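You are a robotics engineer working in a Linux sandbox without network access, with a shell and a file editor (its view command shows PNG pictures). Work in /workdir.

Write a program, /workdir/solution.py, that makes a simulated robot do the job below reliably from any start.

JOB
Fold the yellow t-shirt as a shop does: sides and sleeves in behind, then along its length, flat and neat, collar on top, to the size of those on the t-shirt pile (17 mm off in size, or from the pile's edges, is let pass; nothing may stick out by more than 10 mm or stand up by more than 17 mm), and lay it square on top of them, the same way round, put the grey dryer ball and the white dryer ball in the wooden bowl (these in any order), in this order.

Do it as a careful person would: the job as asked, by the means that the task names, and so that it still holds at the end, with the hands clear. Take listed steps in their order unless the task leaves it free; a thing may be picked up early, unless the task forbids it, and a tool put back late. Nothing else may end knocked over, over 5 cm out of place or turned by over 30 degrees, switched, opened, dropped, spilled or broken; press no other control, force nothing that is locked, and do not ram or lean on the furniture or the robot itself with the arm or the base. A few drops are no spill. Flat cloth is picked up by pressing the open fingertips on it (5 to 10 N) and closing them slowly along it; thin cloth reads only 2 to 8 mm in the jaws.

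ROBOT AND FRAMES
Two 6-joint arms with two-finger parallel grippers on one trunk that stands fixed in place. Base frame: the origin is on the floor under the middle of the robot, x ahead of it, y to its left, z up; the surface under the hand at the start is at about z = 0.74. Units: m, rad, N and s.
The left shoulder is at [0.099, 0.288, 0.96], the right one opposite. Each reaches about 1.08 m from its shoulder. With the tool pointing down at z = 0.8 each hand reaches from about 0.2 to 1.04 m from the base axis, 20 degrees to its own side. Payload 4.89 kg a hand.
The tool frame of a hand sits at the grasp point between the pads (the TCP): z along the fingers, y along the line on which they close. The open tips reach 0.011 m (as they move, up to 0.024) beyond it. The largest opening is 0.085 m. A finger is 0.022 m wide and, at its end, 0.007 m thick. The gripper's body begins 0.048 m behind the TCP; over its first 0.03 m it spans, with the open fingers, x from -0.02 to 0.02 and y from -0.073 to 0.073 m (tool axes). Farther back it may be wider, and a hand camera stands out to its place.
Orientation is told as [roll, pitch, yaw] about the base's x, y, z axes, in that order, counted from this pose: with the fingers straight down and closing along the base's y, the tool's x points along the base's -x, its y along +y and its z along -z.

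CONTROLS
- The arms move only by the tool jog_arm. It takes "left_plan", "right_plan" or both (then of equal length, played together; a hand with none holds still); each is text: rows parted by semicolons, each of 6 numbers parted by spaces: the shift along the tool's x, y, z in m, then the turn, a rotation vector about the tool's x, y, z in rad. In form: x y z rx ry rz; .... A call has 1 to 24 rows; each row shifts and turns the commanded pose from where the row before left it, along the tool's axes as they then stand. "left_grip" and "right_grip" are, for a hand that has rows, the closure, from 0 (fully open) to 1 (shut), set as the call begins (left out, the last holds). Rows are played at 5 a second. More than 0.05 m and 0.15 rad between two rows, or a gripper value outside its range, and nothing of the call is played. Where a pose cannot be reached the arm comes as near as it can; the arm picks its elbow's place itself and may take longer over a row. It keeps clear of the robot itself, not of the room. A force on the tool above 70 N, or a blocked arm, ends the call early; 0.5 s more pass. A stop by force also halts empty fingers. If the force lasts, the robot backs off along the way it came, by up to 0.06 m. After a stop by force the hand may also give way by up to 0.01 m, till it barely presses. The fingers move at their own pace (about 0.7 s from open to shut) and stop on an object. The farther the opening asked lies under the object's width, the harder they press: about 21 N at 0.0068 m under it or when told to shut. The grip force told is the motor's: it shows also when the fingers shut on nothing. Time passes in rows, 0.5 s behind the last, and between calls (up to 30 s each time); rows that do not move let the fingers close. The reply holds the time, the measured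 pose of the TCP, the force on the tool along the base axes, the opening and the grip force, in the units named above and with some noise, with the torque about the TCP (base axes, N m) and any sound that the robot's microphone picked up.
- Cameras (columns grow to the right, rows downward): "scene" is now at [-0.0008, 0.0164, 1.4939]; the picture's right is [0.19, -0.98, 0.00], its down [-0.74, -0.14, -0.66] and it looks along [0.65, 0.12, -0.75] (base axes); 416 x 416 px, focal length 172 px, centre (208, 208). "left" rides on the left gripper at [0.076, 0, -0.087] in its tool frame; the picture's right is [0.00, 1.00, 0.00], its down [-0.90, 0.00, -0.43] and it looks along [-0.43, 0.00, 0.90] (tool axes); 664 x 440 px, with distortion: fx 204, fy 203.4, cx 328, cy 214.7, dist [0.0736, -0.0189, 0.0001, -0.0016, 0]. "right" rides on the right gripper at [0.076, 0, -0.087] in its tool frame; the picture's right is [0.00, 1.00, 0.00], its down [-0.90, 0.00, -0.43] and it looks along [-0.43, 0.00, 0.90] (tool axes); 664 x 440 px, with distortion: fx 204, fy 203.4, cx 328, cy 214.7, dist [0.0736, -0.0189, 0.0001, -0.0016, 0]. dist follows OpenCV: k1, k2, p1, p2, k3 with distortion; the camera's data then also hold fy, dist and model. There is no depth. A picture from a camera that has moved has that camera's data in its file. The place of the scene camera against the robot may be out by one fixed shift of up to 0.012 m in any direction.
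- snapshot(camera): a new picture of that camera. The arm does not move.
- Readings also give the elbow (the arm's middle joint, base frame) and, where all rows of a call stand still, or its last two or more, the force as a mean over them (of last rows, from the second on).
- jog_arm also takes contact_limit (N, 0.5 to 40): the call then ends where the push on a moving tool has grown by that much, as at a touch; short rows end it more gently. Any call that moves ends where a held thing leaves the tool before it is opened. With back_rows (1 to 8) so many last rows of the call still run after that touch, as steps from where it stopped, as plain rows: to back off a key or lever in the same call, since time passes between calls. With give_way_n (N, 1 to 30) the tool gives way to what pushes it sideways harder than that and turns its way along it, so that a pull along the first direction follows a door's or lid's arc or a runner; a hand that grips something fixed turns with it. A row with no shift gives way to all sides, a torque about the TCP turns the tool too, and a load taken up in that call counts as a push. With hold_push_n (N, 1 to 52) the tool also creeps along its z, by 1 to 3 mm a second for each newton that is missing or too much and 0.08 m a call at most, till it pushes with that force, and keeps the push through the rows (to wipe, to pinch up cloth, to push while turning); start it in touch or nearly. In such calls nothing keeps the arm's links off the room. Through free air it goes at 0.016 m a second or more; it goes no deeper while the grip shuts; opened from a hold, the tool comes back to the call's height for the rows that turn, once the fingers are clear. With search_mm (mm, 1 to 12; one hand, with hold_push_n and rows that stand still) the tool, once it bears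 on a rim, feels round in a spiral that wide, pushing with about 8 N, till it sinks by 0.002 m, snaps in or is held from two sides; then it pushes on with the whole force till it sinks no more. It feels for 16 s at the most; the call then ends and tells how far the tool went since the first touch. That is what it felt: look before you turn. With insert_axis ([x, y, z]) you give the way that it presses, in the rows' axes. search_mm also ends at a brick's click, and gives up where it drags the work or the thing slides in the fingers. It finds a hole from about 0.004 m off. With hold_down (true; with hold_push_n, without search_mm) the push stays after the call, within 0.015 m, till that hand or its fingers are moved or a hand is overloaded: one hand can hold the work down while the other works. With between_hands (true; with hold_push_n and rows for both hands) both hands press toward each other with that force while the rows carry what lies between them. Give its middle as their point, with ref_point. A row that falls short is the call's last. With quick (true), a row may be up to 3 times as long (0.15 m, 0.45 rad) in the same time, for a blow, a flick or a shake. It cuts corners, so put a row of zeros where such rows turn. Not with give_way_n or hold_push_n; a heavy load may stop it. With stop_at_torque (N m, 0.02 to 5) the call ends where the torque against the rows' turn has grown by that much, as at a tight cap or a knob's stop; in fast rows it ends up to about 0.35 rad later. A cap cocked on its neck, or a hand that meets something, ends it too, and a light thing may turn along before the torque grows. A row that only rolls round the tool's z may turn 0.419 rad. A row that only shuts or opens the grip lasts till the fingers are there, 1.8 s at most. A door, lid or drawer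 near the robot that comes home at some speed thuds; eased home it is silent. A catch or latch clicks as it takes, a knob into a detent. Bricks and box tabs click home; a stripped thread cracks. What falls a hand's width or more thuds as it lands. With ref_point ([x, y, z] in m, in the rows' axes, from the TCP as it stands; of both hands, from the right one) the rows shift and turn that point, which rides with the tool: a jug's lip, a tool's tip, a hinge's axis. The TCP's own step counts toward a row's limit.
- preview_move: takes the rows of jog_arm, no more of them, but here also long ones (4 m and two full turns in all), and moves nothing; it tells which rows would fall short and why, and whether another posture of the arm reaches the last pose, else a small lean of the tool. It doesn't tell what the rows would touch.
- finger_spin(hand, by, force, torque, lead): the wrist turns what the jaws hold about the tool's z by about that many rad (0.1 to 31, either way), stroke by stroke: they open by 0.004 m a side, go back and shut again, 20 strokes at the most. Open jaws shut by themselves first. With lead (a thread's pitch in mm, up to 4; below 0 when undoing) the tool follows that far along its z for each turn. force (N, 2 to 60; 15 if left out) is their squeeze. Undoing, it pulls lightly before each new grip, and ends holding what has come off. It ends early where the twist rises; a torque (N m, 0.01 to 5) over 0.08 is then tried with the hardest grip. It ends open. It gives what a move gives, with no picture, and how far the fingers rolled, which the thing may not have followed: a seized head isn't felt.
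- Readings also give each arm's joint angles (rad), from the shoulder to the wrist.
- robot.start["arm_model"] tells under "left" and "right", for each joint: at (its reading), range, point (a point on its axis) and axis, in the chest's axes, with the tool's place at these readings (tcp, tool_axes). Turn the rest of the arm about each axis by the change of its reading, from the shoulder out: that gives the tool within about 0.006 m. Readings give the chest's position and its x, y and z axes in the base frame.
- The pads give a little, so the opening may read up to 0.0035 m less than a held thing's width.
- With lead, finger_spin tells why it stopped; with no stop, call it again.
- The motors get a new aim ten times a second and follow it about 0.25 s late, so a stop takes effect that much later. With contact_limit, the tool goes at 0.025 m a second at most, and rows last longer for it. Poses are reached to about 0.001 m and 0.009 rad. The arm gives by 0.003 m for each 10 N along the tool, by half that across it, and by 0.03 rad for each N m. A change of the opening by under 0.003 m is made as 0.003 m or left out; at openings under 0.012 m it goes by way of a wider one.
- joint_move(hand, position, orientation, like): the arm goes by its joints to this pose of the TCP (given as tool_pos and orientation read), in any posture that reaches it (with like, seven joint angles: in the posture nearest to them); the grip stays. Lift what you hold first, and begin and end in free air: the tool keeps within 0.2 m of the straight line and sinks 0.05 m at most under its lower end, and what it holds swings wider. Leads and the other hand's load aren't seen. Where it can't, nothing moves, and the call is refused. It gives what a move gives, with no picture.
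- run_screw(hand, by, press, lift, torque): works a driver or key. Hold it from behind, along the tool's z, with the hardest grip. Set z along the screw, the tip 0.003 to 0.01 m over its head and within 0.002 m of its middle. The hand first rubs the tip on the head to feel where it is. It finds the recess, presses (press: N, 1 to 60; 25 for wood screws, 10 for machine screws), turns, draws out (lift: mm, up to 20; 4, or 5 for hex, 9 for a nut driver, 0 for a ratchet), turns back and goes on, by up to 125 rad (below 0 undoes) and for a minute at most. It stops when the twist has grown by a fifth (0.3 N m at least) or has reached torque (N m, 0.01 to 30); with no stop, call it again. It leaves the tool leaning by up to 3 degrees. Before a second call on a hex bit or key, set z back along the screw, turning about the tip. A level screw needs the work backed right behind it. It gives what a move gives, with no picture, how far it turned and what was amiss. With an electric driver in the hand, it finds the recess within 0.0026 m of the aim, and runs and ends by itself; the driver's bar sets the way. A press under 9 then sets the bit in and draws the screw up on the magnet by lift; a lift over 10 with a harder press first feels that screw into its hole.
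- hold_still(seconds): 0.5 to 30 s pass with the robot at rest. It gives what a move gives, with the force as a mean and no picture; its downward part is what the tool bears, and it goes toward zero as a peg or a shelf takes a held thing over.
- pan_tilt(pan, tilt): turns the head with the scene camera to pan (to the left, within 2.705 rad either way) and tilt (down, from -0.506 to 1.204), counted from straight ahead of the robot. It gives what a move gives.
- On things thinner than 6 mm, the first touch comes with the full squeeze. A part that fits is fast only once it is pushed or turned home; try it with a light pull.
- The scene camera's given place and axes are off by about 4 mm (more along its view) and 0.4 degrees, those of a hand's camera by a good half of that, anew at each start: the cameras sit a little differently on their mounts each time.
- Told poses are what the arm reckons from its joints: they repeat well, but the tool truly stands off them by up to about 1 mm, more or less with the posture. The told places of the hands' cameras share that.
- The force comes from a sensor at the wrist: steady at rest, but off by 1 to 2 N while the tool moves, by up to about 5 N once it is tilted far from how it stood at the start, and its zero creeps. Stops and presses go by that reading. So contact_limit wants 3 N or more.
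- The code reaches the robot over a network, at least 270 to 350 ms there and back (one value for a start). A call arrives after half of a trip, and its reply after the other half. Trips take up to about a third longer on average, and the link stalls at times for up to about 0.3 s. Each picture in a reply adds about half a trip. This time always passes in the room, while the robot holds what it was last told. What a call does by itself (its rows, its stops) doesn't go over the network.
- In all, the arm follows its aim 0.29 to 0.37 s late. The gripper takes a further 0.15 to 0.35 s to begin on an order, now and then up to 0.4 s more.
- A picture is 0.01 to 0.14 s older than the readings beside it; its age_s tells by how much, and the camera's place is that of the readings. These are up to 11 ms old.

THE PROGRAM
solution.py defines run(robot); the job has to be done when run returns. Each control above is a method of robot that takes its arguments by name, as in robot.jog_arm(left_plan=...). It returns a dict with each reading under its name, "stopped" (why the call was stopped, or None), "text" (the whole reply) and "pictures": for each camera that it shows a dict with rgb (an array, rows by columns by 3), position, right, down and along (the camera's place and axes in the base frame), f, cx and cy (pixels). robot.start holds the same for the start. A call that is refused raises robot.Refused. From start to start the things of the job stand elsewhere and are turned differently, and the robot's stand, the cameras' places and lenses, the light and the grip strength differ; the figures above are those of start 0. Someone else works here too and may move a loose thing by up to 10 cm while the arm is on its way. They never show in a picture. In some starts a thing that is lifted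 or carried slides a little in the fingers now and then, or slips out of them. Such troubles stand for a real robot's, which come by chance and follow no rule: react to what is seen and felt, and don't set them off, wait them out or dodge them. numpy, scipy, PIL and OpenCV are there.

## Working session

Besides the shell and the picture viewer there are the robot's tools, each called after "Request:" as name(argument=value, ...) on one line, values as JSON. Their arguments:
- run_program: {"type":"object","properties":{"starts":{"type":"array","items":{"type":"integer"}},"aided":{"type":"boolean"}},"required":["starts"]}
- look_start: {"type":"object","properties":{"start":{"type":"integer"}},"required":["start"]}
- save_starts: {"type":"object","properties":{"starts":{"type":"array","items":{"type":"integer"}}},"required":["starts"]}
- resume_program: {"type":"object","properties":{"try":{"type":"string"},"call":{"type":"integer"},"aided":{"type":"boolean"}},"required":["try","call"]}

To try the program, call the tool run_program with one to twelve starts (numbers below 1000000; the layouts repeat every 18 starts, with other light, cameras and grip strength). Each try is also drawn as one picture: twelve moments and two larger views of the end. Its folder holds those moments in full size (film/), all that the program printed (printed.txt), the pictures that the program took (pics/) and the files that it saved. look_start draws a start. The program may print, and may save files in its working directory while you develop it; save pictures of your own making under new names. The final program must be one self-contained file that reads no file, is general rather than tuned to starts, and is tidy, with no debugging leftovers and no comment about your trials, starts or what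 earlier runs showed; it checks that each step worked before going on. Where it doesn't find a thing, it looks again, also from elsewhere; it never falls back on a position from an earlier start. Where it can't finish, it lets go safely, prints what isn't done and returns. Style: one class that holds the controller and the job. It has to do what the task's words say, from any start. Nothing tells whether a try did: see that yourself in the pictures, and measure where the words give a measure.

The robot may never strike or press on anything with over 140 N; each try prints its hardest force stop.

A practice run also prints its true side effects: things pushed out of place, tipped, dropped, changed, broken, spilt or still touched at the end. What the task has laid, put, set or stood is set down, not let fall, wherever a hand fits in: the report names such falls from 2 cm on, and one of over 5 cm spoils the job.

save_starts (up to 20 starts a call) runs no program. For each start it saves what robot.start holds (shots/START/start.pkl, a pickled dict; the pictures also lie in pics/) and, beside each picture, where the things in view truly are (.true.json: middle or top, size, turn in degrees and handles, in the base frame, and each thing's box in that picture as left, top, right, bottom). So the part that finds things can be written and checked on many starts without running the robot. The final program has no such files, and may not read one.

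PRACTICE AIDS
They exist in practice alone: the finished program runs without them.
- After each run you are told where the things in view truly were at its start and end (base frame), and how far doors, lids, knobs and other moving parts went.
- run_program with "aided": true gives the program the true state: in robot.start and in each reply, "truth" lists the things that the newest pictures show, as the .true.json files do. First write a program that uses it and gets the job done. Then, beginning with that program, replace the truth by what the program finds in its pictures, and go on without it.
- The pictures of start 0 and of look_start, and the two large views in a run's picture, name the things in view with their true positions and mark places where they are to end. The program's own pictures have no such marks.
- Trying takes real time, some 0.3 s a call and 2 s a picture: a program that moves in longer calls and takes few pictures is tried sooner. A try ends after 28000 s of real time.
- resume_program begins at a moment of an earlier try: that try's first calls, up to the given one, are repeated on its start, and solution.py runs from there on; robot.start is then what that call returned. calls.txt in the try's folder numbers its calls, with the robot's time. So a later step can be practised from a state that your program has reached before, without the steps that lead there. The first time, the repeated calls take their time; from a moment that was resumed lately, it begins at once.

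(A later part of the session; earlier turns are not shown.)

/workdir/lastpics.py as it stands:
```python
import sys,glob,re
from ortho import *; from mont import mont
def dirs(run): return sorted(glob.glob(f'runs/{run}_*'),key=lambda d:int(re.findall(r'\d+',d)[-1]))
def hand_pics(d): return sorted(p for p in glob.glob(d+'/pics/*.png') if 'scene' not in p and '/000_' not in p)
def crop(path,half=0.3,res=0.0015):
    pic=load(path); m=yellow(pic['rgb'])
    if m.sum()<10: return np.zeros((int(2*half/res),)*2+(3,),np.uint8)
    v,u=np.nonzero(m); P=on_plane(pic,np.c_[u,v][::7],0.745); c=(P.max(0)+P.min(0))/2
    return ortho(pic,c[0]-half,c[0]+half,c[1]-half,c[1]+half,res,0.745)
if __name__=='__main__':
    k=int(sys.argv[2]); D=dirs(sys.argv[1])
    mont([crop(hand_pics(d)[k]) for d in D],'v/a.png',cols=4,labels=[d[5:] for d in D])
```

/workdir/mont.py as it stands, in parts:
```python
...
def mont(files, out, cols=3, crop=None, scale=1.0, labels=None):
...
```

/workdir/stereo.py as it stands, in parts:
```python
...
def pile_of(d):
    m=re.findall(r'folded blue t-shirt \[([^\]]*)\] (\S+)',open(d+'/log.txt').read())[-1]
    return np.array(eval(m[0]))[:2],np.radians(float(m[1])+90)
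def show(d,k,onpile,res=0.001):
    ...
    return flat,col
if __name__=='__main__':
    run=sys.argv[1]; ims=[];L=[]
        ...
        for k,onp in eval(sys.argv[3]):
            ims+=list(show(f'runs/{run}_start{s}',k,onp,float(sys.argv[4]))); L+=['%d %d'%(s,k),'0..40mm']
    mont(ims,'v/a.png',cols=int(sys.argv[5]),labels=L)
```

```bash
cd /workdir; for s in 0 1 3 5 6 7 9 13 14 15 17 2; do echo == $s; grep -E "^\{|^fit|^first|^strip|^transfer|^beyond|HALT|TIME|Trace" runs/020_start$s/log.txt | cut -c1-200 | sed "s/'//g"; done
```

```text
== 0
{over: 0.005, lifts: (0.15, 0.15), tension: 0.0, tilt: 0.7, gather: 0.04, widths: (0.189, 0.189), shift: 0.002, stretch: 0.004, tilt3: 0.55, gather3: 0.045}
fit 0.32 hem 0.00 neck 0.00 sleeves [0.98 0.  ] area 0.036 print 0 along 44
fit 0.40 hem 0.00 neck 0.76 sleeves [0.79 0.01] area 0.048 print 1 along 11
fit 0.53 hem 0.57 neck 0.00 sleeves [0.   0.25] area 0.061 print 0 along 38
fit 0.38 hem 0.00 neck 0.00 sleeves [0.2 0. ] area 0.055 print 0 along -85
fit 0.41 hem 0.00 neck 0.63 sleeves [0.82 0.85] area 0.049 print 0 along -174
fit 0.38 hem 0.00 neck 0.11 sleeves [0.   0.21] area 0.068 print 0 along -61
fit 0.61 hem 0.00 neck 0.85 sleeves [0.87 0.22] area 0.085 print 0 along 142
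fit 0.80 hem 0.00 neck 1.00 sleeves [0.01 0.89] area 0.107 print 0 along 111
fit 0.83 hem 1.00 neck 0.00 sleeves [0.38 0.26] area 0.101 print 0 along 1
fit 1.19 hem 1.00 neck 1.00 sleeves [0.43 0.45] area 0.137 print 1 along 1
first fold strays 0.007656385019906049
strip [0.1972 0.1842] strays 0.0013715431525167018 0.009345986021832588
transfer 0.9276798340569287
beyond far,left / near,right [[-0.0069, 0.0216], [-0.0024, 0.0159]] area 0.0429 print True
HALT the shirt does not lie neatly on the pile
== 1
{over: 0.015, lifts: (0.15, 0.15), tension: 0.0, tilt: 0.35, gather: 0.04, widths: (0.189, 0.189), shift: 0.002, stretch: 0.004, tilt3: 0.25, gather3: 0.045}
fit 0.34 hem 0.00 neck 0.00 sleeves [0.99 0.  ] area 0.037 print 0 along 18
fit 0.38 hem 0.00 neck 0.00 sleeves [0.23 0.  ] area 0.062 print 0 along -103
fit 0.63 hem 0.00 neck 0.00 sleeves [0.44 1.  ] area 0.095 print 0 along 137
fit 0.92 hem 1.00 neck 0.00 sleeves [0.78 0.41] area 0.105 print 0 along -5
fit 1.18 hem 1.00 neck 1.00 sleeves [0.43 0.31] area 0.139 print 1 along 1
first fold strays 0.007970393595277875
strip [0.2049 0.2003] strays 0.001831294724039893 0.007595045746323529
transfer 4.716242095559459
beyond far,left / near,right [[-0.0133, 0.0246], [0.0016, 0.0251]] area 0.0457 print True
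HALT the shirt does not lie neatly on the pile
== 3
{over: 0.005, lifts: (0.18, 0.165), tension: 0.0, tilt: 0.35, gather: 0.03, widths: (0.189, 0.189), shift: 0.002, stretch: 0.008, tilt3: 0.55, gather3: 0.045}
fit 0.33 hem 0.00 neck 0.00 sleeves [0.98 0.  ] area 0.037 print 0 along 38
fit 0.40 hem 0.00 neck 0.71 sleeves [0.66 0.57] area 0.060 print 0 along -2
fit 0.60 hem 0.00 neck 0.20 sleeves [0.43 0.73] area 0.094 print 0 along 141
fit 0.43 hem 0.00 neck 0.00 sleeves [0.   0.23] area 0.056 print 0 along 84
fit 0.41 hem 0.00 neck 0.00 sleeves [0.   0.26] area 0.056 print 0 along 86
fit 0.42 hem 0.00 neck 0.00 sleeves [0.   0.26] area 0.056 print 0 along 89
fit 0.41 hem 0.00 neck 0.00 sleeves [0.   0.22] area 0.056 print 0 along 92
fit 0.42 hem 0.00 neck 0.00 sleeves [0.   0.21] area 0.056 print 0 along 95
fit 0.42 hem 0.00 neck 0.00 sleeves [0.   0.21] area 0.056 print 0 along 97
fit 0.42 hem 0.00 neck 0.00 sleeves [0.   0.21] area 0.056 print 0 along 100
fit 0.41 hem 0.00 neck 0.00 sleeves [0.   0.21] area 0.056 print 0 along 102
fit 0.42 hem 0.00 neck 0.00 sleeves [0.   0.21] area 0.056 print 0 along 105
fit 0.37 hem 0.00 neck 0.00 sleeves [0.   0.21] area 0.057 print 0 along 107
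fit 0.36 hem 0.00 neck 0.00 sleeves [0.   0.21] area 0.058 print 0 along 109
fit 0.33 hem 0.00 neck 0.79 sleeves [0.2 0. ] area 0.059 print 0 along -71
fit 0.32 hem 0.00 neck 0.79 sleeves [0.2 0. ] area 0.059 print 0 along -69
TIME UP
== 5
{over: 0.015, lifts: (0.18, 0.165), tension: 0.0, tilt: 0.7, gather: 0.03, widths: (0.189, 0.189), shift: 0.002, stretch: 0.008, tilt3: 0.25, gather3: 0.045}
fit 0.32 hem 0.00 neck 0.00 sleeves [0.98 0.  ] area 0.036 print 0 along 31
fit 0.36 hem 0.00 neck 0.00 sleeves [0.2 0. ] area 0.055 print 0 along -104
fit 0.72 hem 0.00 neck 0.86 sleeves [0.48 1.  ] area 0.095 print 0 along 138
fit 0.92 hem 1.00 neck 0.00 sleeves [0.79 0.45] area 0.101 print 0 along -7
fit 1.19 hem 1.00 neck 1.00 sleeves [0.4  0.43] area 0.135 print 1 along 0
first fold strays 0.0040542173294659395
strip [0.1939 0.2072] strays 0.002078916887889193 0.0014835808836644315
transfer 0.015707963267948963
beyond far,left / near,right [[0.0016, 0.0178], [-0.0066, 0.0297]] area 0.0458 print True
HALT the shirt does not lie neatly on the pile
== 6
{over: 0.005, lifts: (0.15, 0.15), tension: 0.008, tilt: 0.7, gather: 0.03, widths: (0.189, 0.189), shift: 0.002, stretch: 0.004, tilt3: 0.55, gather3: 0.035}
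fit 0.33 hem 0.00 neck 0.00 sleeves [0.99 0.  ] area 0.036 print 0 along 24
fit 0.41 hem 0.00 neck 0.88 sleeves [0.2  0.55] area 0.058 print 1 along -1
fit 0.77 hem 0.00 neck 0.71 sleeves [0.57 1.  ] area 0.098 print 0 along 143
fit 0.88 hem 1.00 neck 0.00 sleeves [0.75 0.3 ] area 0.102 print 0 along -6
fit 1.19 hem 1.00 neck 1.00 sleeves [0.48 0.32] area 0.138 print 1 along 0
first fold strays 0.004373762234219968
strip [0.1972 0.1907] strays 0.0012463168357431543 0.007328152531903245
transfer 4.175545396783487
beyond far,left / near,right [[-0.0123, 0.0209], [-0.001, 0.0296]] area 0.0446 print True
HALT the shirt does not lie neatly on the pile
== 7
{over: 0.015, lifts: (0.15, 0.15), tension: 0.008, tilt: 0.35, gather: 0.03, widths: (0.189, 0.189), shift: 0.002, stretch: 0.004, tilt3: 0.25, gather3: 0.035}
fit 0.34 hem 0.00 neck 0.00 sleeves [0.96 0.  ] area 0.039 print 0 along 45
fit 0.40 hem 0.32 neck 0.00 sleeves [0.   0.13] area 0.060 print 1 along -152
fit 0.72 hem 0.00 neck 0.68 sleeves [0.55 1.  ] area 0.101 print 0 along 145
fit 0.93 hem 1.00 neck 0.00 sleeves [0.78 0.41] area 0.109 print 0 along -5
fit 1.23 hem 1.00 neck 1.00 sleeves [0.46 0.45] area 0.146 print 1 along 0
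first fold strays 0.0028018445777041358
strip [0.1964 0.209 ] strays 0.002387006078367164 0.0024212028580063577
transfer None
beyond far,left / near,right [[-0.0071, 0.0392], [-0.0, 0.0281]] area 0.0485 print True
HALT the shirt does not lie neatly on the pile
== 9
{over: 0.005, lifts: (0.18, 0.165), tension: 0.008, tilt: 0.35, gather: 0.04, widths: (0.186, 0.176), shift: 0.002, stretch: 0.008, tilt3: 0.55, gather3: 0.035}
fit 0.33 hem 0.00 neck 0.00 sleeves [0.97 0.  ] area 0.038 print 0 along 34
fit 0.37 hem 0.00 neck 0.66 sleeves [0.16 0.64] area 0.065 print 0 along 14
fit 0.61 hem 0.00 neck 0.23 sleeves [0.43 1.  ] area 0.088 print 0 along 143
fit 0.83 hem 1.00 neck 0.00 sleeves [0.75 0.22] area 0.096 print 0 along -8
fit 1.16 hem 1.00 neck 1.00 sleeves [0.41 0.34] area 0.138 print 1 along 0
first fold strays 0.004898022714071144
strip [0.193  0.1708] strays 0.0026014119328164 0.004947353644883117
transfer 0.45460796326794894
beyond far,left / near,right [[-0.0001, 0.03], [-0.0126, 0.0339]] area 0.0464 print True
HALT the shirt does not lie neatly on the pile
== 13
{over: 0.015, lifts: (0.18, 0.165), tension: 0.008, tilt: 0.7, gather: 0.04, widths: (0.186, 0.176), shift: 0.002, stretch: 0.008, tilt3: 0.25, gather3: 0.035}
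fit 0.34 hem 0.00 neck 0.00 sleeves [0.97 0.  ] area 0.038 print 0 along 30
fit 0.42 hem 0.51 neck 0.00 sleeves [0.   0.07] area 0.062 print 0 along -150
fit 0.65 hem 0.00 neck 0.26 sleeves [0.4 1. ] area 0.091 print 0 along 136
fit 0.90 hem 1.00 neck 0.00 sleeves [0.78 0.3 ] area 0.101 print 0 along -8
fit 1.23 hem 1.00 neck 1.00 sleeves [0.47 0.37] area 0.142 print 1 along 0
first fold strays 0.005349596686512286
strip [0.1964 0.1746] strays 0.004314941561649303 0.0019731486631602707
transfer None
beyond far,left / near,right [[0.0028, 0.0355], [-0.0053, 0.0248]] area 0.0475 print True
HALT the shirt does not lie neatly on the pile
== 14
{over: 0.005, lifts: (0.15, 0.15), tension: 0.0, tilt: 0.7, gather: 0.04, widths: (0.186, 0.176), shift: 0.002, stretch: 0.004, tilt3: 0.55, gather3: 0.045}
fit 0.33 hem 0.00 neck 0.00 sleeves [0.98 0.  ] area 0.036 print 0 along 25
fit 0.35 hem 0.00 neck 0.00 sleeves [0.26 0.  ] area 0.058 print 0 along -105
fit 0.78 hem 0.00 neck 0.68 sleeves [0.56 1.  ] area 0.098 print 0 along 146
fit 0.93 hem 1.00 neck 0.00 sleeves [0.78 0.49] area 0.102 print 0 along -5
fit 1.10 hem 1.00 neck 1.00 sleeves [0.34 0.31] area 0.132 print 1 along -0
first fold strays 0.006947204857902295
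strip [0.1857 0.1741] strays 0.0016002321266105762 0.0059648824345655375
transfer 0.46780796326794893
beyond far,left / near,right [[-0.012, 0.025], [0.0028, 0.0123]] area 0.0427 print True
HALT the shirt does not lie neatly on the pile
== 15
{over: 0.015, lifts: (0.15, 0.15), tension: 0.0, tilt: 0.35, gather: 0.04, widths: (0.186, 0.176), shift: 0.002, stretch: 0.004, tilt3: 0.25, gather3: 0.045}
fit 0.32 hem 0.00 neck 0.00 sleeves [0.98 0.  ] area 0.037 print 0 along 53
fit 0.46 hem 0.17 neck 0.00 sleeves [0.27 0.  ] area 0.062 print 0 along 129
fit 0.63 hem 0.00 neck 0.68 sleeves [0.57 0.99] area 0.095 print 0 along 144
fit 0.91 hem 1.00 neck 0.00 sleeves [0.77 0.49] area 0.103 print 0 along -5
fit 1.15 hem 1.00 neck 1.00 sleeves [0.3  0.43] area 0.136 print 1 along -1
first fold strays 0.0063277833653302175
strip [0.197  0.1789] strays 0.0017337529937938995 0.0037083539334772445
transfer 0.1457166788170225
beyond far,left / near,right [[-0.0116, 0.019], [-0.0034, 0.0126]] area 0.0428 print True
HALT the shirt does not lie neatly on the pile
== 17
{over: 0.005, lifts: (0.18, 0.165), tension: 0.0, tilt: 0.35, gather: 0.03, widths: (0.186, 0.176), shift: 0.002, stretch: 0.008, tilt3: 0.55, gather3: 0.045}
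fit 0.33 hem 0.00 neck 0.00 sleeves [0.97 0.  ] area 0.038 print 0 along 33
fit 0.38 hem 0.72 neck 0.00 sleeves [0. 0.] area 0.053 print 0 along -158
fit 0.74 hem 0.00 neck 0.71 sleeves [0.56 1.  ] area 0.097 print 0 along 146
fit 0.90 hem 1.00 neck 0.00 sleeves [0.78 0.4 ] area 0.103 print 0 along -7
fit 1.19 hem 1.00 neck 1.00 sleeves [0.45 0.42] area 0.139 print 1 along -0
first fold strays 0.003748946278166361
strip [0.1799 0.1805] strays 0.0034402529543345814 0.0033048812709606957
transfer 0.4803079632679489
beyond far,left / near,right [[0.0077, 0.0182], [-0.0039, 0.035]] area 0.0466 print True
HALT the shirt does not lie neatly on the pile
== 2
{over: 0.015, lifts: (0.18, 0.165), tension: 0.0, tilt: 0.7, gather: 0.03, widths: (0.186, 0.176), shift: 0.002, stretch: 0.008, tilt3: 0.25, gather3: 0.045}
fit 0.34 hem 0.00 neck 0.00 sleeves [0.97 0.  ] area 0.037 print 0 along 48
fit 0.42 hem 0.25 neck 0.00 sleeves [0.   0.13] area 0.058 print 0 along -150
fit 0.75 hem 0.00 neck 0.68 sleeves [0.55 0.99] area 0.100 print 0 along 145
fit 0.84 hem 1.00 neck 0.00 sleeves [0.77 0.35] area 0.102 print 0 along -6
fit 1.18 hem 1.00 neck 1.00 sleeves [0.46 0.34] area 0.141 print 1 along -0
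first fold strays 0.0089126135499153
strip [0.1931 0.1688] strays 0.002514538086859964 0.00824966256182315
transfer 0.1463746299346156
beyond far,left / near,right [[-0.0091, 0.0203], [0.0007, 0.0161]] area 0.0432 print True
HALT the shirt does not lie neatly on the pile
```

```bash
cd /workdir; grep -v -E "PIC|ball \[|wooden|shirt top|folded" runs/020_start3/log.txt | cut -c1-230 | sed -n 1,50p
```

```text
{'over': 0.005, 'lifts': (0.18, 0.165), 'tension': 0.0, 'tilt': 0.35, 'gather': 0.03, 'widths': (0.189, 0.189), 'shift': 0.002, 'stretch': 0.008, 'tilt3': 0.55, 'gather3': 0.045}
[3] t 1.8 n4 o0.085  |l [0.45, 0.25, 1.24, 0.0, 0.0, 0.0] F0.0 w0.0852 |r [0.45, -0.35, 1.24, 0.0, 0.0, 0.0] F0.5 w0.0852
[11] t 4.6 n4 o0.085  |l [0.554, 0.275, 1.232, 0.0, 0.12, 0.0] F0.1 w0.0852 |r [0.554, -0.225, 0.99, 0.0, 0.0, 0.0] F0.3 w0.0852
[17] t 7.0 n4 o0.085  |l [0.555, 0.15, 0.99, 0.0, 0.0, 0.0] F0.2 w0.0852 |r [0.555, -0.375, 1.234, 0.0, 0.12, 0.0] F0.1 w0.0852
SURVEY [[0.195, -0.8], [0.955, 0.7]] {'bowl': [0.54, 0.276], 'pile': [0.38, -0.401], 'first ball': [0.691, -0.326], 'second ball': [0.642, -0.408]}
[23] t 9.7 n5 o0.085  |l [0.6, 0.174, 0.99, 0.0, 0.0, 0.0] F0.3 w0.0852 |r [0.691, -0.326, 0.871, 0.0, 0.0, 0.0] F0.7 w0.0852
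[28] t 11.5 n2 o0.085  |r [0.691, -0.323, 0.805, 0.0, 0.0, 0.0] F0.1 w0.0852
[33] t 14.2 n3 o0.085  |r [0.691, -0.323, 0.761, 0.0, 0.0, 0.0] F0.4 w0.0852
[38] t 16.5 n4 o0.040  |r [0.691, -0.323, 0.75, 0.0, 0.0, 0.0] F1.5 w0.0512
[44] t 19.1 n4 o0.040  |r [0.691, -0.323, 0.86, 0.0, 0.0, 0.0] F-0.5 w0.0496
[50] t 21.2 n3 o0.040  |l [0.6, 0.15, 0.99, 0.0, 0.0, 0.0] F0.1 w0.0396 |r [0.735, -0.46, 0.86, 0.0, 0.0, 0.0] F-0.1 w0.0496
[53] t 22.5 n2 o0.040  |r [0.735, -0.46, 0.805, 0.0, 0.0, 0.0] F0.2 w0.0496
[59] t 26.0 n6 o0.040 stopped in row 6 (right hand): the force on the tool changed by as much as was asked; the  |r [0.736, -0.461, 0.751, -0.002, -0.004, 0.0] F1.0 w0.0496
touch 0.0011 stopped in row 6 (right hand): the force on the tool changed by as much as was asked; the commanded pose now lies on the row's line, as far along as the tool got
[62] t 28.1 n4 o0.060  |r [0.736, -0.461, 0.754, -0.002, -0.004, 0.0] F0.4 w0.0608
[65] t 29.8 n4 o0.060  |r [0.736, -0.461, 0.864, -0.002, -0.004, 0.0] F0.0 w0.0608
[68] t 32.4 n5 o0.085  |l [0.369, 0.392, 0.912, 0.0, 0.12, 0.0] F-0.1 w0.0852 |r [0.45, -0.15, 0.99, 0.0, 0.0, 0.0] F0.1 w0.0852
fit 0.33 hem 0.00 neck 0.00 sleeves [0.98 0.  ] area 0.037 print 0 along 38
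drag 0.00776846990346525
[87] t 35.6 n9 o0.040  |l [0.402, 0.294, 0.76, -0.777, 0.0, 0.0] F0.2 w0.0404 |r [0.45, -0.65, 0.99, 0.0, 0.0, 0.0] F0.6 w0.0404
[116] t 37.3 n4 o0.040  |l [0.402, 0.294, 0.74, -0.777, 0.0, 0.0] F6.9 w0.0404
[153] t 39.1 n4 o0.000  |l [0.402, 0.294, 0.74, -0.777, 0.0, 0.0] F6.7 w0.0064
[263] t 43.4 n17 o0.000  |l [0.455, -0.207, 1.175, -0.777, 0.0, 0.0] F-0.4 w0.0064
[381] t 47.7 n17 o0.000  |l [0.4, 0.25, 0.755, -0.777, 0.0, 0.0] F-0.3 w0.0064
[422] t 50.0 n7 o0.035  |l [0.398, 0.27, 0.855, -0.777, 0.0, 0.0] F-0.5 w0.0352
[428] t 52.7 n8 o0.085  |l [0.508, 0.569, 0.99, 0.0, 0.0, 0.0] F-0.8 w0.0852 |r [0.508, 0.069, 0.952, 0.0, 0.104, 0.06] F0.4 w0.0852
[432] t 54.6 n2 o0.085  |l [0.463, 0.573, 0.99, 0.0, 0.0, 0.0] F-0.2 w0.0852 |r [0.463, 0.073, 1.034, 0.0, 0.12, 0.0] F1.1 w0.0852
fit 0.40 hem 0.00 neck 0.71 sleeves [0.66 0.57] area 0.060 print 0 along -2
ends 0.029303160512592435
[452] t 57.9 n9 o0.040  |l [0.392, 0.263, 0.76, -1.564, 0.0, 0.0] F0.1 w0.0408 |r [0.362, -0.124, 0.76, 1.366, 0.0, 0.0] F0.5 w0.0408
[489] t 59.6 n4 o0.040  |l [0.392, 0.263, 0.74, -1.564, 0.0, 0.0] F17.3 w0.042 |r [0.362, -0.124, 0.74, 1.366, 0.0, 0.0] F5.0 w0.0408
[534] t 61.7 n3 o0.040  |l [0.392, 0.263, 0.744, -1.564, 0.0, 0.0] F10.7 w0.0408 |r [0.362, -0.124, 0.74, 1.366, 0.0, 0.0] F6.8 w0.0408
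[595] t 64.1 n4 o0.000  |l [0.392, 0.263, 0.744, -1.564, 0.0, 0.0] F10.2 w0.0068 |r [0.362, -0.124, 0.739, 1.366, 0.0, 0.0] F10.2 w0.0028
[690] t 69.8 n24 o0.000  |l [0.59, 0.149, 0.744, -1.487, 0.4, 0.0] F3.1 w0.0064 |r [0.59, -0.249, 0.744, 1.443, 0.4, 0.0] F1.0 w0.0028
[723] t 72.1 n7 o0.030  |l [0.615, 0.149, 0.844, -1.487, 0.4, 0.0] F-0.8 w0.0304 |r [0.615, -0.249, 0.844, 1.443, 0.4, 0.0] F0.9 w0.0296
[726] t 74.5 n6 o0.085  |l [0.491, 0.45, 0.99, 0.0, 0.0, 0.0] F0.0 w0.0852 |r [0.491, -0.05, 1.074, 0.0, 0.12, 0.0] F0.4 w0.0848
[730] t 76.5 n3 o0.085  |l [0.53, 0.454, 0.99, 0.0, 0.0, 0.0] F0.3 w0.0852 |r [0.53, -0.046, 1.194, 0.0, 0.12, 0.0] F-0.4 w0.0848
fit 0.60 hem 0.00 neck 0.20 sleeves [0.43 0.73] area 0.094 print 0 along 141
drag 0.013861540761438303
[736] t 79.8 n8 o0.040  |l [0.45, 0.6, 0.99, 0.0, 0.0, 0.0] F0.3 w0.0396 |r [0.593, -0.248, 0.76, -1.386, 0.0, 0.0] F0.3 w0.0396
[747] t 81.5 n4 o0.040  |r [0.593, -0.248, 0.74, -1.386, 0.0, 0.0] F5.5 w0.04
[822] t 88.0 n4 o0.000  |r [0.593, -0.248, 0.739, -1.386, 0.0, 0.0] F7.2 w0.0036
[866] t 91.7 n14 o0.000  |r [0.447, -0.144, 1.115, -1.386, 0.0, 0.0] F0.2 w0.0032
[924] t 95.2 n13 o0.000  |r [0.4, 0.25, 0.755, -1.386, 0.0, 0.0] F-0.4 w0.0032
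[954] t 97.5 n7 o0.035  |r [0.398, 0.27, 0.855, -1.386, 0.0, 0.0] F-0.5 w0.0352
[956] t 99.5 n5 o0.085  |l [0.508, 0.569, 0.99, 0.0, 0.0, 0.0] F-0.7 w0.0852 |r [0.508, 0.069, 0.952, 0.0, 0.104, 0.06] F0.3 w0.0852
fit 0.43 hem 0.00 neck 0.00 sleeves [0.   0.23] area 0.056 print 0 along 84
ends 0.021980906871942665
[974] t 102.7 n8 o0.040  |l [0.398, 0.274, 0.76, -1.299, 0.0, 0.0] F-0.1 w0.0408 |r [0.545, -0.101, 0.76, -0.899, 0.0, 0.0] F0.6 w0.0404
[1025] t 105.0 n4 o0.040  |l [0.398, 0.274, 0.74, -1.299, 0.0, 0.0] F2.2 w0.0404 |r [0.545, -0.101, 0.74, -0.899, 0.0, 0.0] F8.2 w0.04
```

```bash
cd /workdir; grep -v -E "PIC|ball \[|wooden|shirt top|folded" runs/020_start3/log.txt | cut -c1-250 | sed -n 50,66p; cat > st2.py <<'E'
import sys
from stereo import *
# st2.py RUN starts stages res cols : stage = index of PAIR in log
def pairs(d):
    L=open(d+'/log.txt').read().split('\n'); out=[]
    for i,l in enumerate(L):
        if l=='PAIR': out.append(int(re.findall(r'PIC#(\d+)',L[i+1])[0])-1)
    return out
def pile_at(d,k):
    t=open(d+'/log.txt').read(); t=t[:t.index('PIC#%d '%(k+1))]
    m=re.findall(r'folded blue t-shirt \[([^\]]*)\] (\S+)',t)[-1]
    return np.array(eval(m[0]))[:2],np.radians(float(m[1])+90)
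import stereo
if __name__=='__main__':
    run=sys.argv[1]; ims=[];L=[]
    for s in eval(sys.argv[2]):
        d=f'runs/{run}_start{s}'; P=pairs(d)
        for st in eval(sys.argv[3]):
            k=P[st]; stereo.pile_of=lambda d:pile_at(d,k)
            ims+=list(show(d,k,st>=3,float(sys.argv[4]))); L+=['%d stage %d'%(s,st),'0..40mm']
    mont(ims,'v/a.png',cols=int(sys.argv[5]),labels=L)
E
python3 st2.py 020 '[0,1,5,6,7,9,13,14,15,17,2]' '[3]' 0.0012 6
```

```text
[1025] t 105.0 n4 o0.040  |l [0.398, 0.274, 0.74, -1.299, 0.0, 0.0] F2.2 w0.0404 |r [0.545, -0.101, 0.74, -0.899, 0.0, 0.0] F8.2 w0.04
[1073] t 106.5 n3 o0.040  |l [0.398, 0.274, 0.739, -1.299, 0.0, 0.0] F6.2 w0.0408 |r [0.545, -0.101, 0.741, -0.899, 0.0, 0.0] F8.1 w0.04
[1142] t 108.8 n4 o0.000 stopped in row 4 (left hand): the force on the tool passed its limit at 70 N (the readings |l [0.399, 0.275, 0.74, -1.299, 0.002, 0.001] F3.2 w0.004 |r [0.546, -0.1, 0.743, -0.894, -0.004, 0.0] F3.1 w0.0056
[1195] t 110.3 n3 o0.000  |l [0.399, 0.275, 0.77, -1.299, 0.002, 0.001] F0.0 w0.004 |r [0.546, -0.1, 0.77, -0.894, -0.004, 0.0] F0.0 w0.0056
[1258] t 112.4 n3 o0.040  |l [0.399, 0.275, 0.77, -1.299, 0.002, 0.001] F0.3 w0.04 |r [0.546, -0.1, 0.77, -0.894, -0.004, 0.0] F0.5 w0.0396
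[1261] t 114.4 n5 o0.040  |l [0.399, 0.275, 0.88, -1.299, 0.002, 0.001] F-0.2 w0.04 |r [0.546, -0.1, 0.88, -0.894, -0.004, 0.0] F0.1 w0.0396
[1265] t 116.3 n5 o0.085  |l [0.491, 0.496, 0.99, 0.0, 0.0, 0.0] F0.2 w0.0852 |r [0.491, -0.004, 1.074, 0.0, 0.12, 0.0] F0.6 w0.0848
fit 0.41 hem 0.00 neck 0.00 sleeves [0.   0.26] area 0.056 print 0 along 86
ends 0.02359811708256195
[1289] t 119.5 n8 o0.040  |l [0.389, 0.283, 0.76, -1.398, 0.0, 0.0] F0.5 w0.0404 |r [0.552, -0.102, 0.76, -0.962, 0.0, 0.0] F0.3 w0.0408
[1324] t 121.2 n4 o0.040  |l [0.389, 0.283, 0.74, -1.398, 0.0, 0.0] F0.2 w0.0404 |r [0.552, -0.102, 0.74, -0.962, 0.0, 0.0] F5.2 w0.0408
[1358] t 122.7 n3 o0.040  |l [0.389, 0.283, 0.738, -1.398, 0.0, 0.0] F5.8 w0.0408 |r [0.552, -0.102, 0.74, -0.962, 0.0, 0.0] F5.1 w0.0408
[1388] t 124.5 n4 o0.000 stopped in row 1 (left hand): the force on the tool passed its limit at 70 N (the readings |l [0.387, 0.283, 0.741, -1.4, 0.007, -0.001] F-0.7 w0.0028 |r [0.553, -0.101, 0.742, -0.962, -0.006, -0.007] F2.7 w0.0116
[1421] t 126.1 n3 o0.000  |l [0.387, 0.283, 0.77, -1.4, 0.007, -0.001] F0.6 w0.0028 |r [0.553, -0.101, 0.77, -0.962, -0.006, -0.007] F0.4 w0.0048
[1450] t 127.6 n3 o0.040  |l [0.387, 0.283, 0.77, -1.4, 0.007, -0.001] F0.5 w0.0396 |r [0.553, -0.101, 0.77, -0.962, -0.006, -0.007] F0.7 w0.04
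[1454] t 129.5 n5 o0.040  |l [0.387, 0.283, 0.88, -1.4, 0.007, -0.001] F0.6 w0.0396 |r [0.553, -0.101, 0.88, -0.962, -0.006, -0.007] F0.0 w0.04
[1457] t 131.5 n5 o0.085  |l [0.491, 0.499, 0.99, 0.0, 0.0, 0.0] F-0.4 w0.0848 |r [0.491, -0.001, 1.074, 0.0, 0.12, 0.0] F0.7 w0.0852
```

View /workdir/v/a.png

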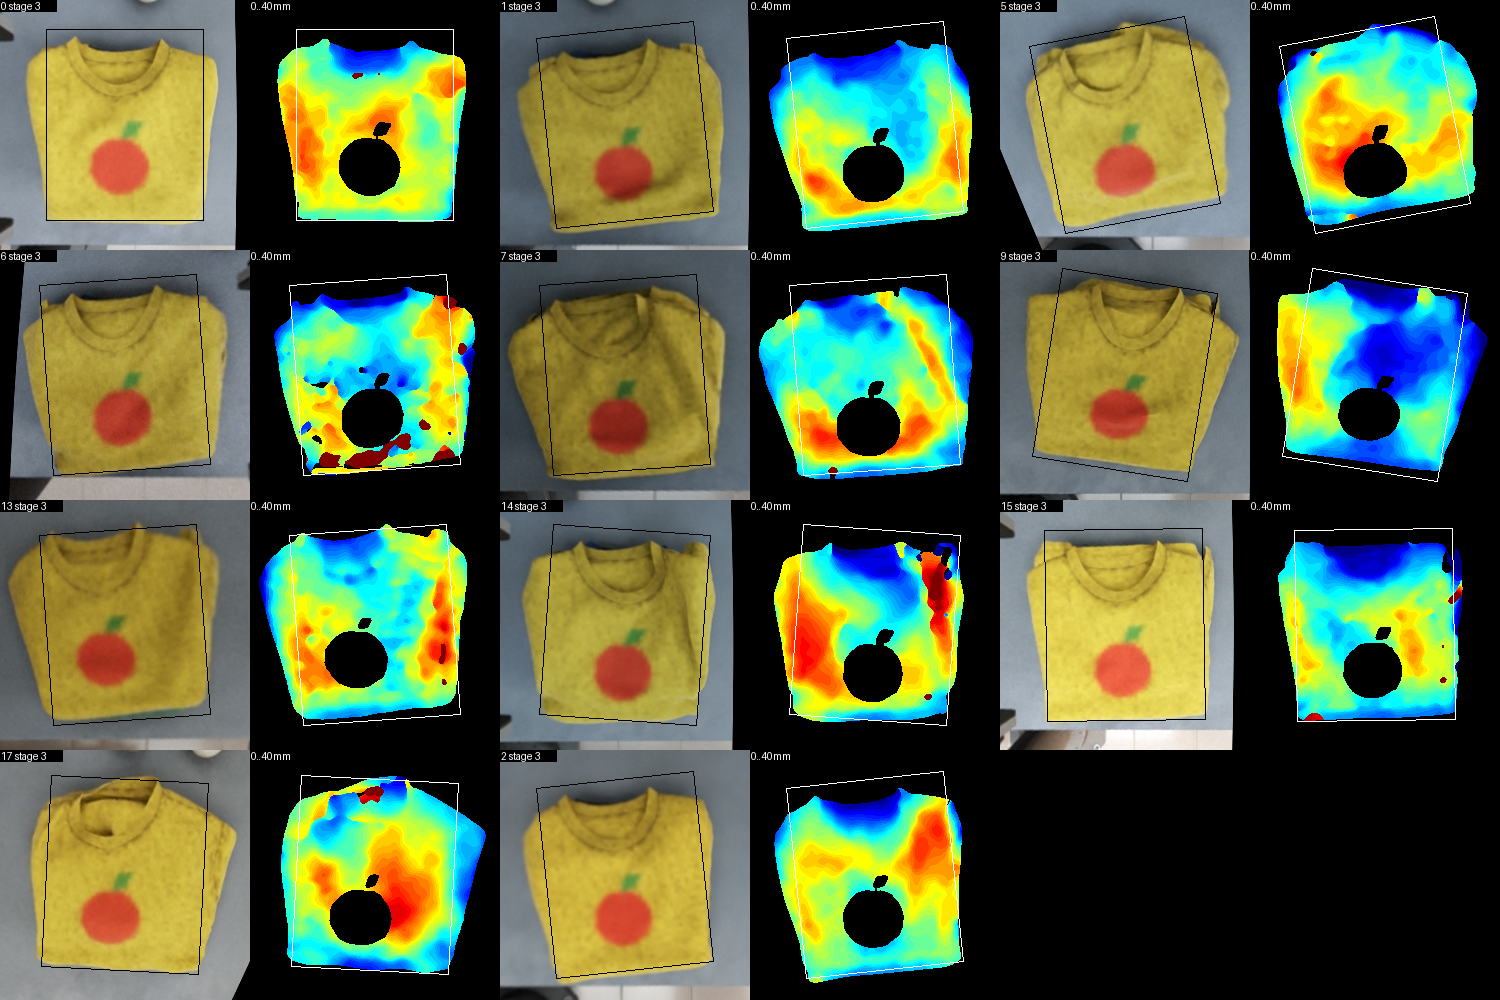

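```bash
cd /workdir; python3 st2.py 020 '[0,1,5,6,7,9,13,14,15,17,2]' '[2]' 0.0018 6
```

```text
(no output)
```

View /workdir/v/a.png

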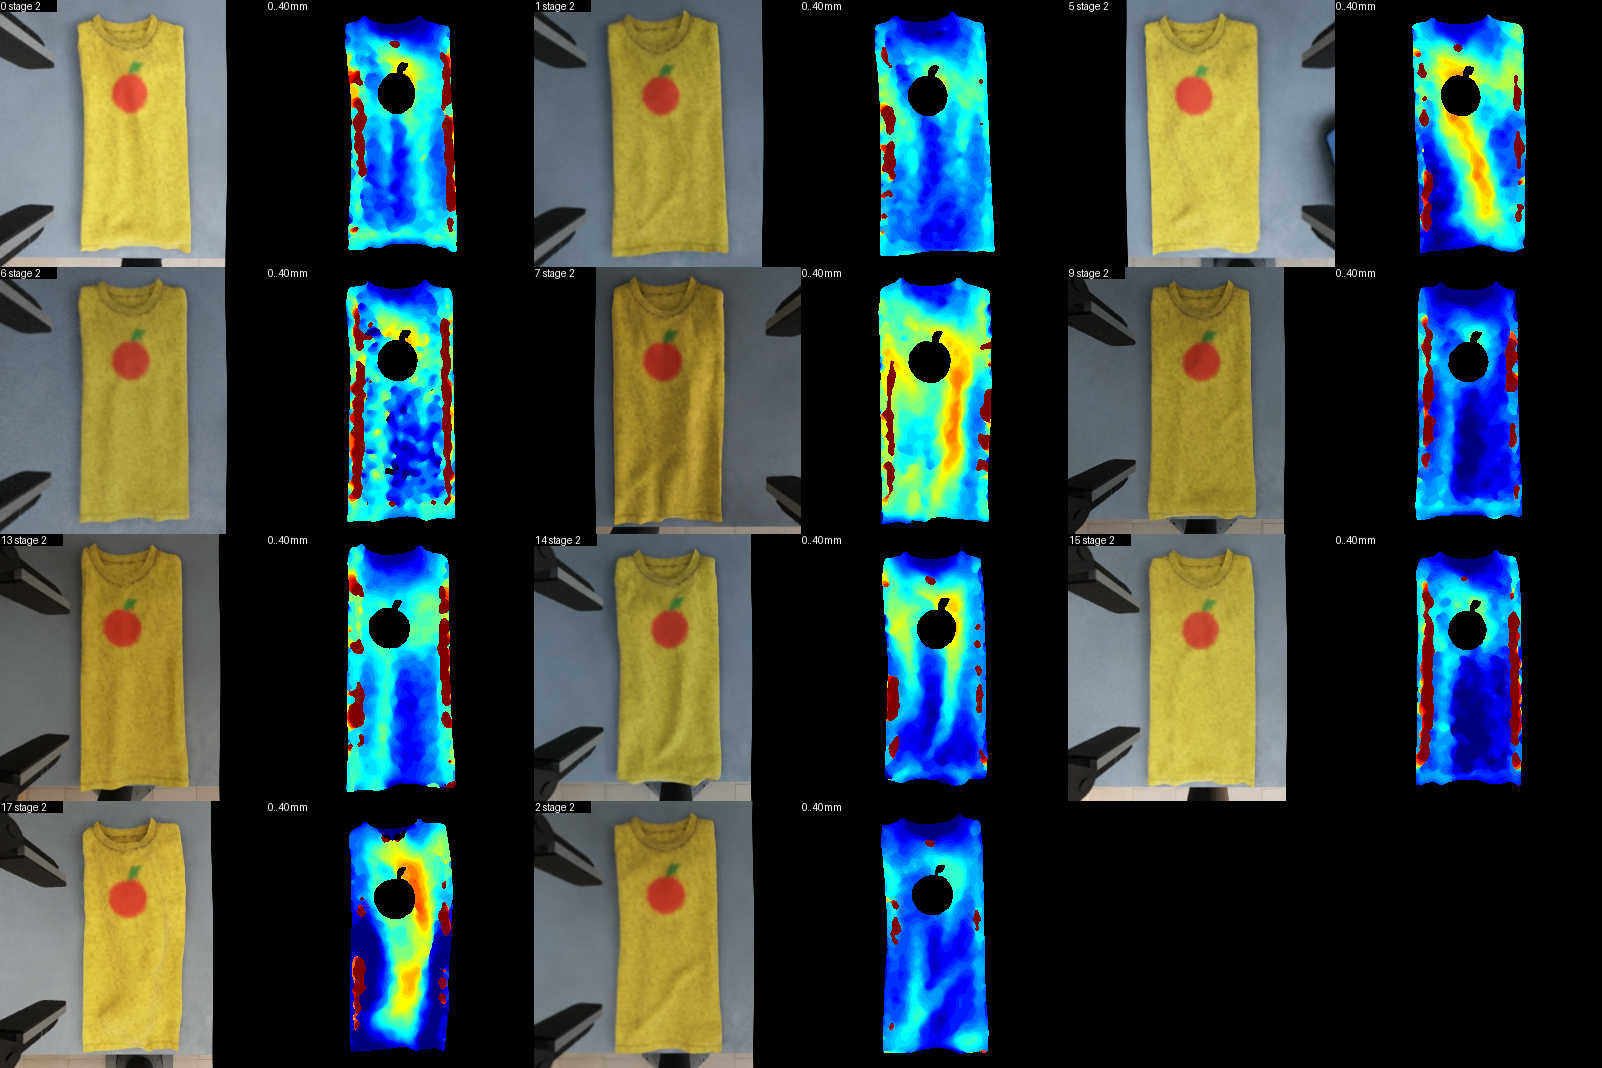

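```bash
cd /workdir; for s in 0 1 5 6 7 9 13 14 15 17 2; do echo -n "$s: "; grep -E "o0.000" runs/020_start$s/log.txt | grep -E " n[3-7] " | tail -4 | sed -E 's/.*\|l [^F]*F([-0-9.]+) w([0-9.]+) \|r [^F]*F([-0-9.]+) w([0-9.]+).*/[\2 \4]/' | tr '\n' ' '; grep "shirt top" runs/020_start$s/log.txt | awk '{printf "%s ", $3}' | rev | cut -d' ' -f1-12 | rev; done; ls runs/020_start15/film; cat runs/020_start15/calls.txt | tail -22 | cut -c1-150
```

```text
0: [0.0048 0.0036] [0.0048 0.0045] [0.0036 0.0036] [0.0056 0.0059] 1: [0.0033 0.0033] [0.0035 0.0035] [0.004 0.0035] [0.0048 0.0059] 5: [0.0035 0.0032] [0.0041 0.0035] [0.0035 0.0029] [0.0035 0.0072] 6: [0.0033 0.0033] [0.0037 0.0041] [0.0044 0.0037] [0.0056 0.0048] 7: [0.0029 0.0031] [0.0036 0.0031] [0.0041 0.0036] [0.0041 0.0031] 9: [0.0032 0.0032] [0.0047 0.0036] [0.0043 0.0043] [0.0068 0.0047] 13: [0.0032 0.0032] [0.004 0.004] [0.0036 0.0036] [0.004 0.0036] 14: [0.0053 0.0048] [0.0048 0.0036] [0.004 0.0036] [0.0048 0.004] 15: [0.0029 0.0031] [0.0041 0.0041] [0.0043 0.0036] [0.0065 0.0084] 17: [0.0035 0.004] [0.0024 0.0024] [0.0029 0.0032] [0.0051 0.0048] 2: [0.0032 0.0028] [0.0032 0.0036] [0.0032 0.0028] [0.0064 0.0064] 00_0s.png
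01_15s.png
02_35s.png
03_48s.png
04_59s.png
05_80s.png
06_92s.png
07_113s.png
08_128s.png
09_144s.png
10_176s.png
11_188s.png
65 144.1 s snapshot
66 147.2 s jog_arm
67 149.0 s jog_arm
68 150.8 s jog_arm
69 154.8 s jog_arm
70 157.5 s jog_arm
71 159.7 s jog_arm
72 160.1 s snapshot
73 161.7 s jog_arm
74 162.0 s snapshot
75 164.0 s jog_arm
76 164.4 s snapshot
77 167.6 s jog_arm
78 169.4 s jog_arm
79 171.9 s jog_arm
80 176.1 s jog_arm
81 180.3 s jog_arm
82 183.2 s jog_arm
83 185.5 s jog_arm
84 185.9 s snapshot
85 187.6 s jog_arm
86 187.9 s snapshotbash: rev: command not found
bash: rev: command not found
bash: rev: command not found
bash: rev: command not found
bash: rev: command not found
bash: rev: command not found
bash: rev: command not found
bash: rev: command not found
bash: rev: command not found
bash: rev: command not found
bash: rev: command not found
bash: rev: command not found
bash: rev: command not found
bash: rev: command not found
bash: rev: command not found
bash: rev: command not found
bash: rev: command not found
bash: rev: command not found
bash: rev: command not found
bash: rev: command not found
bash: rev: command not found
bash: rev: command not found
```

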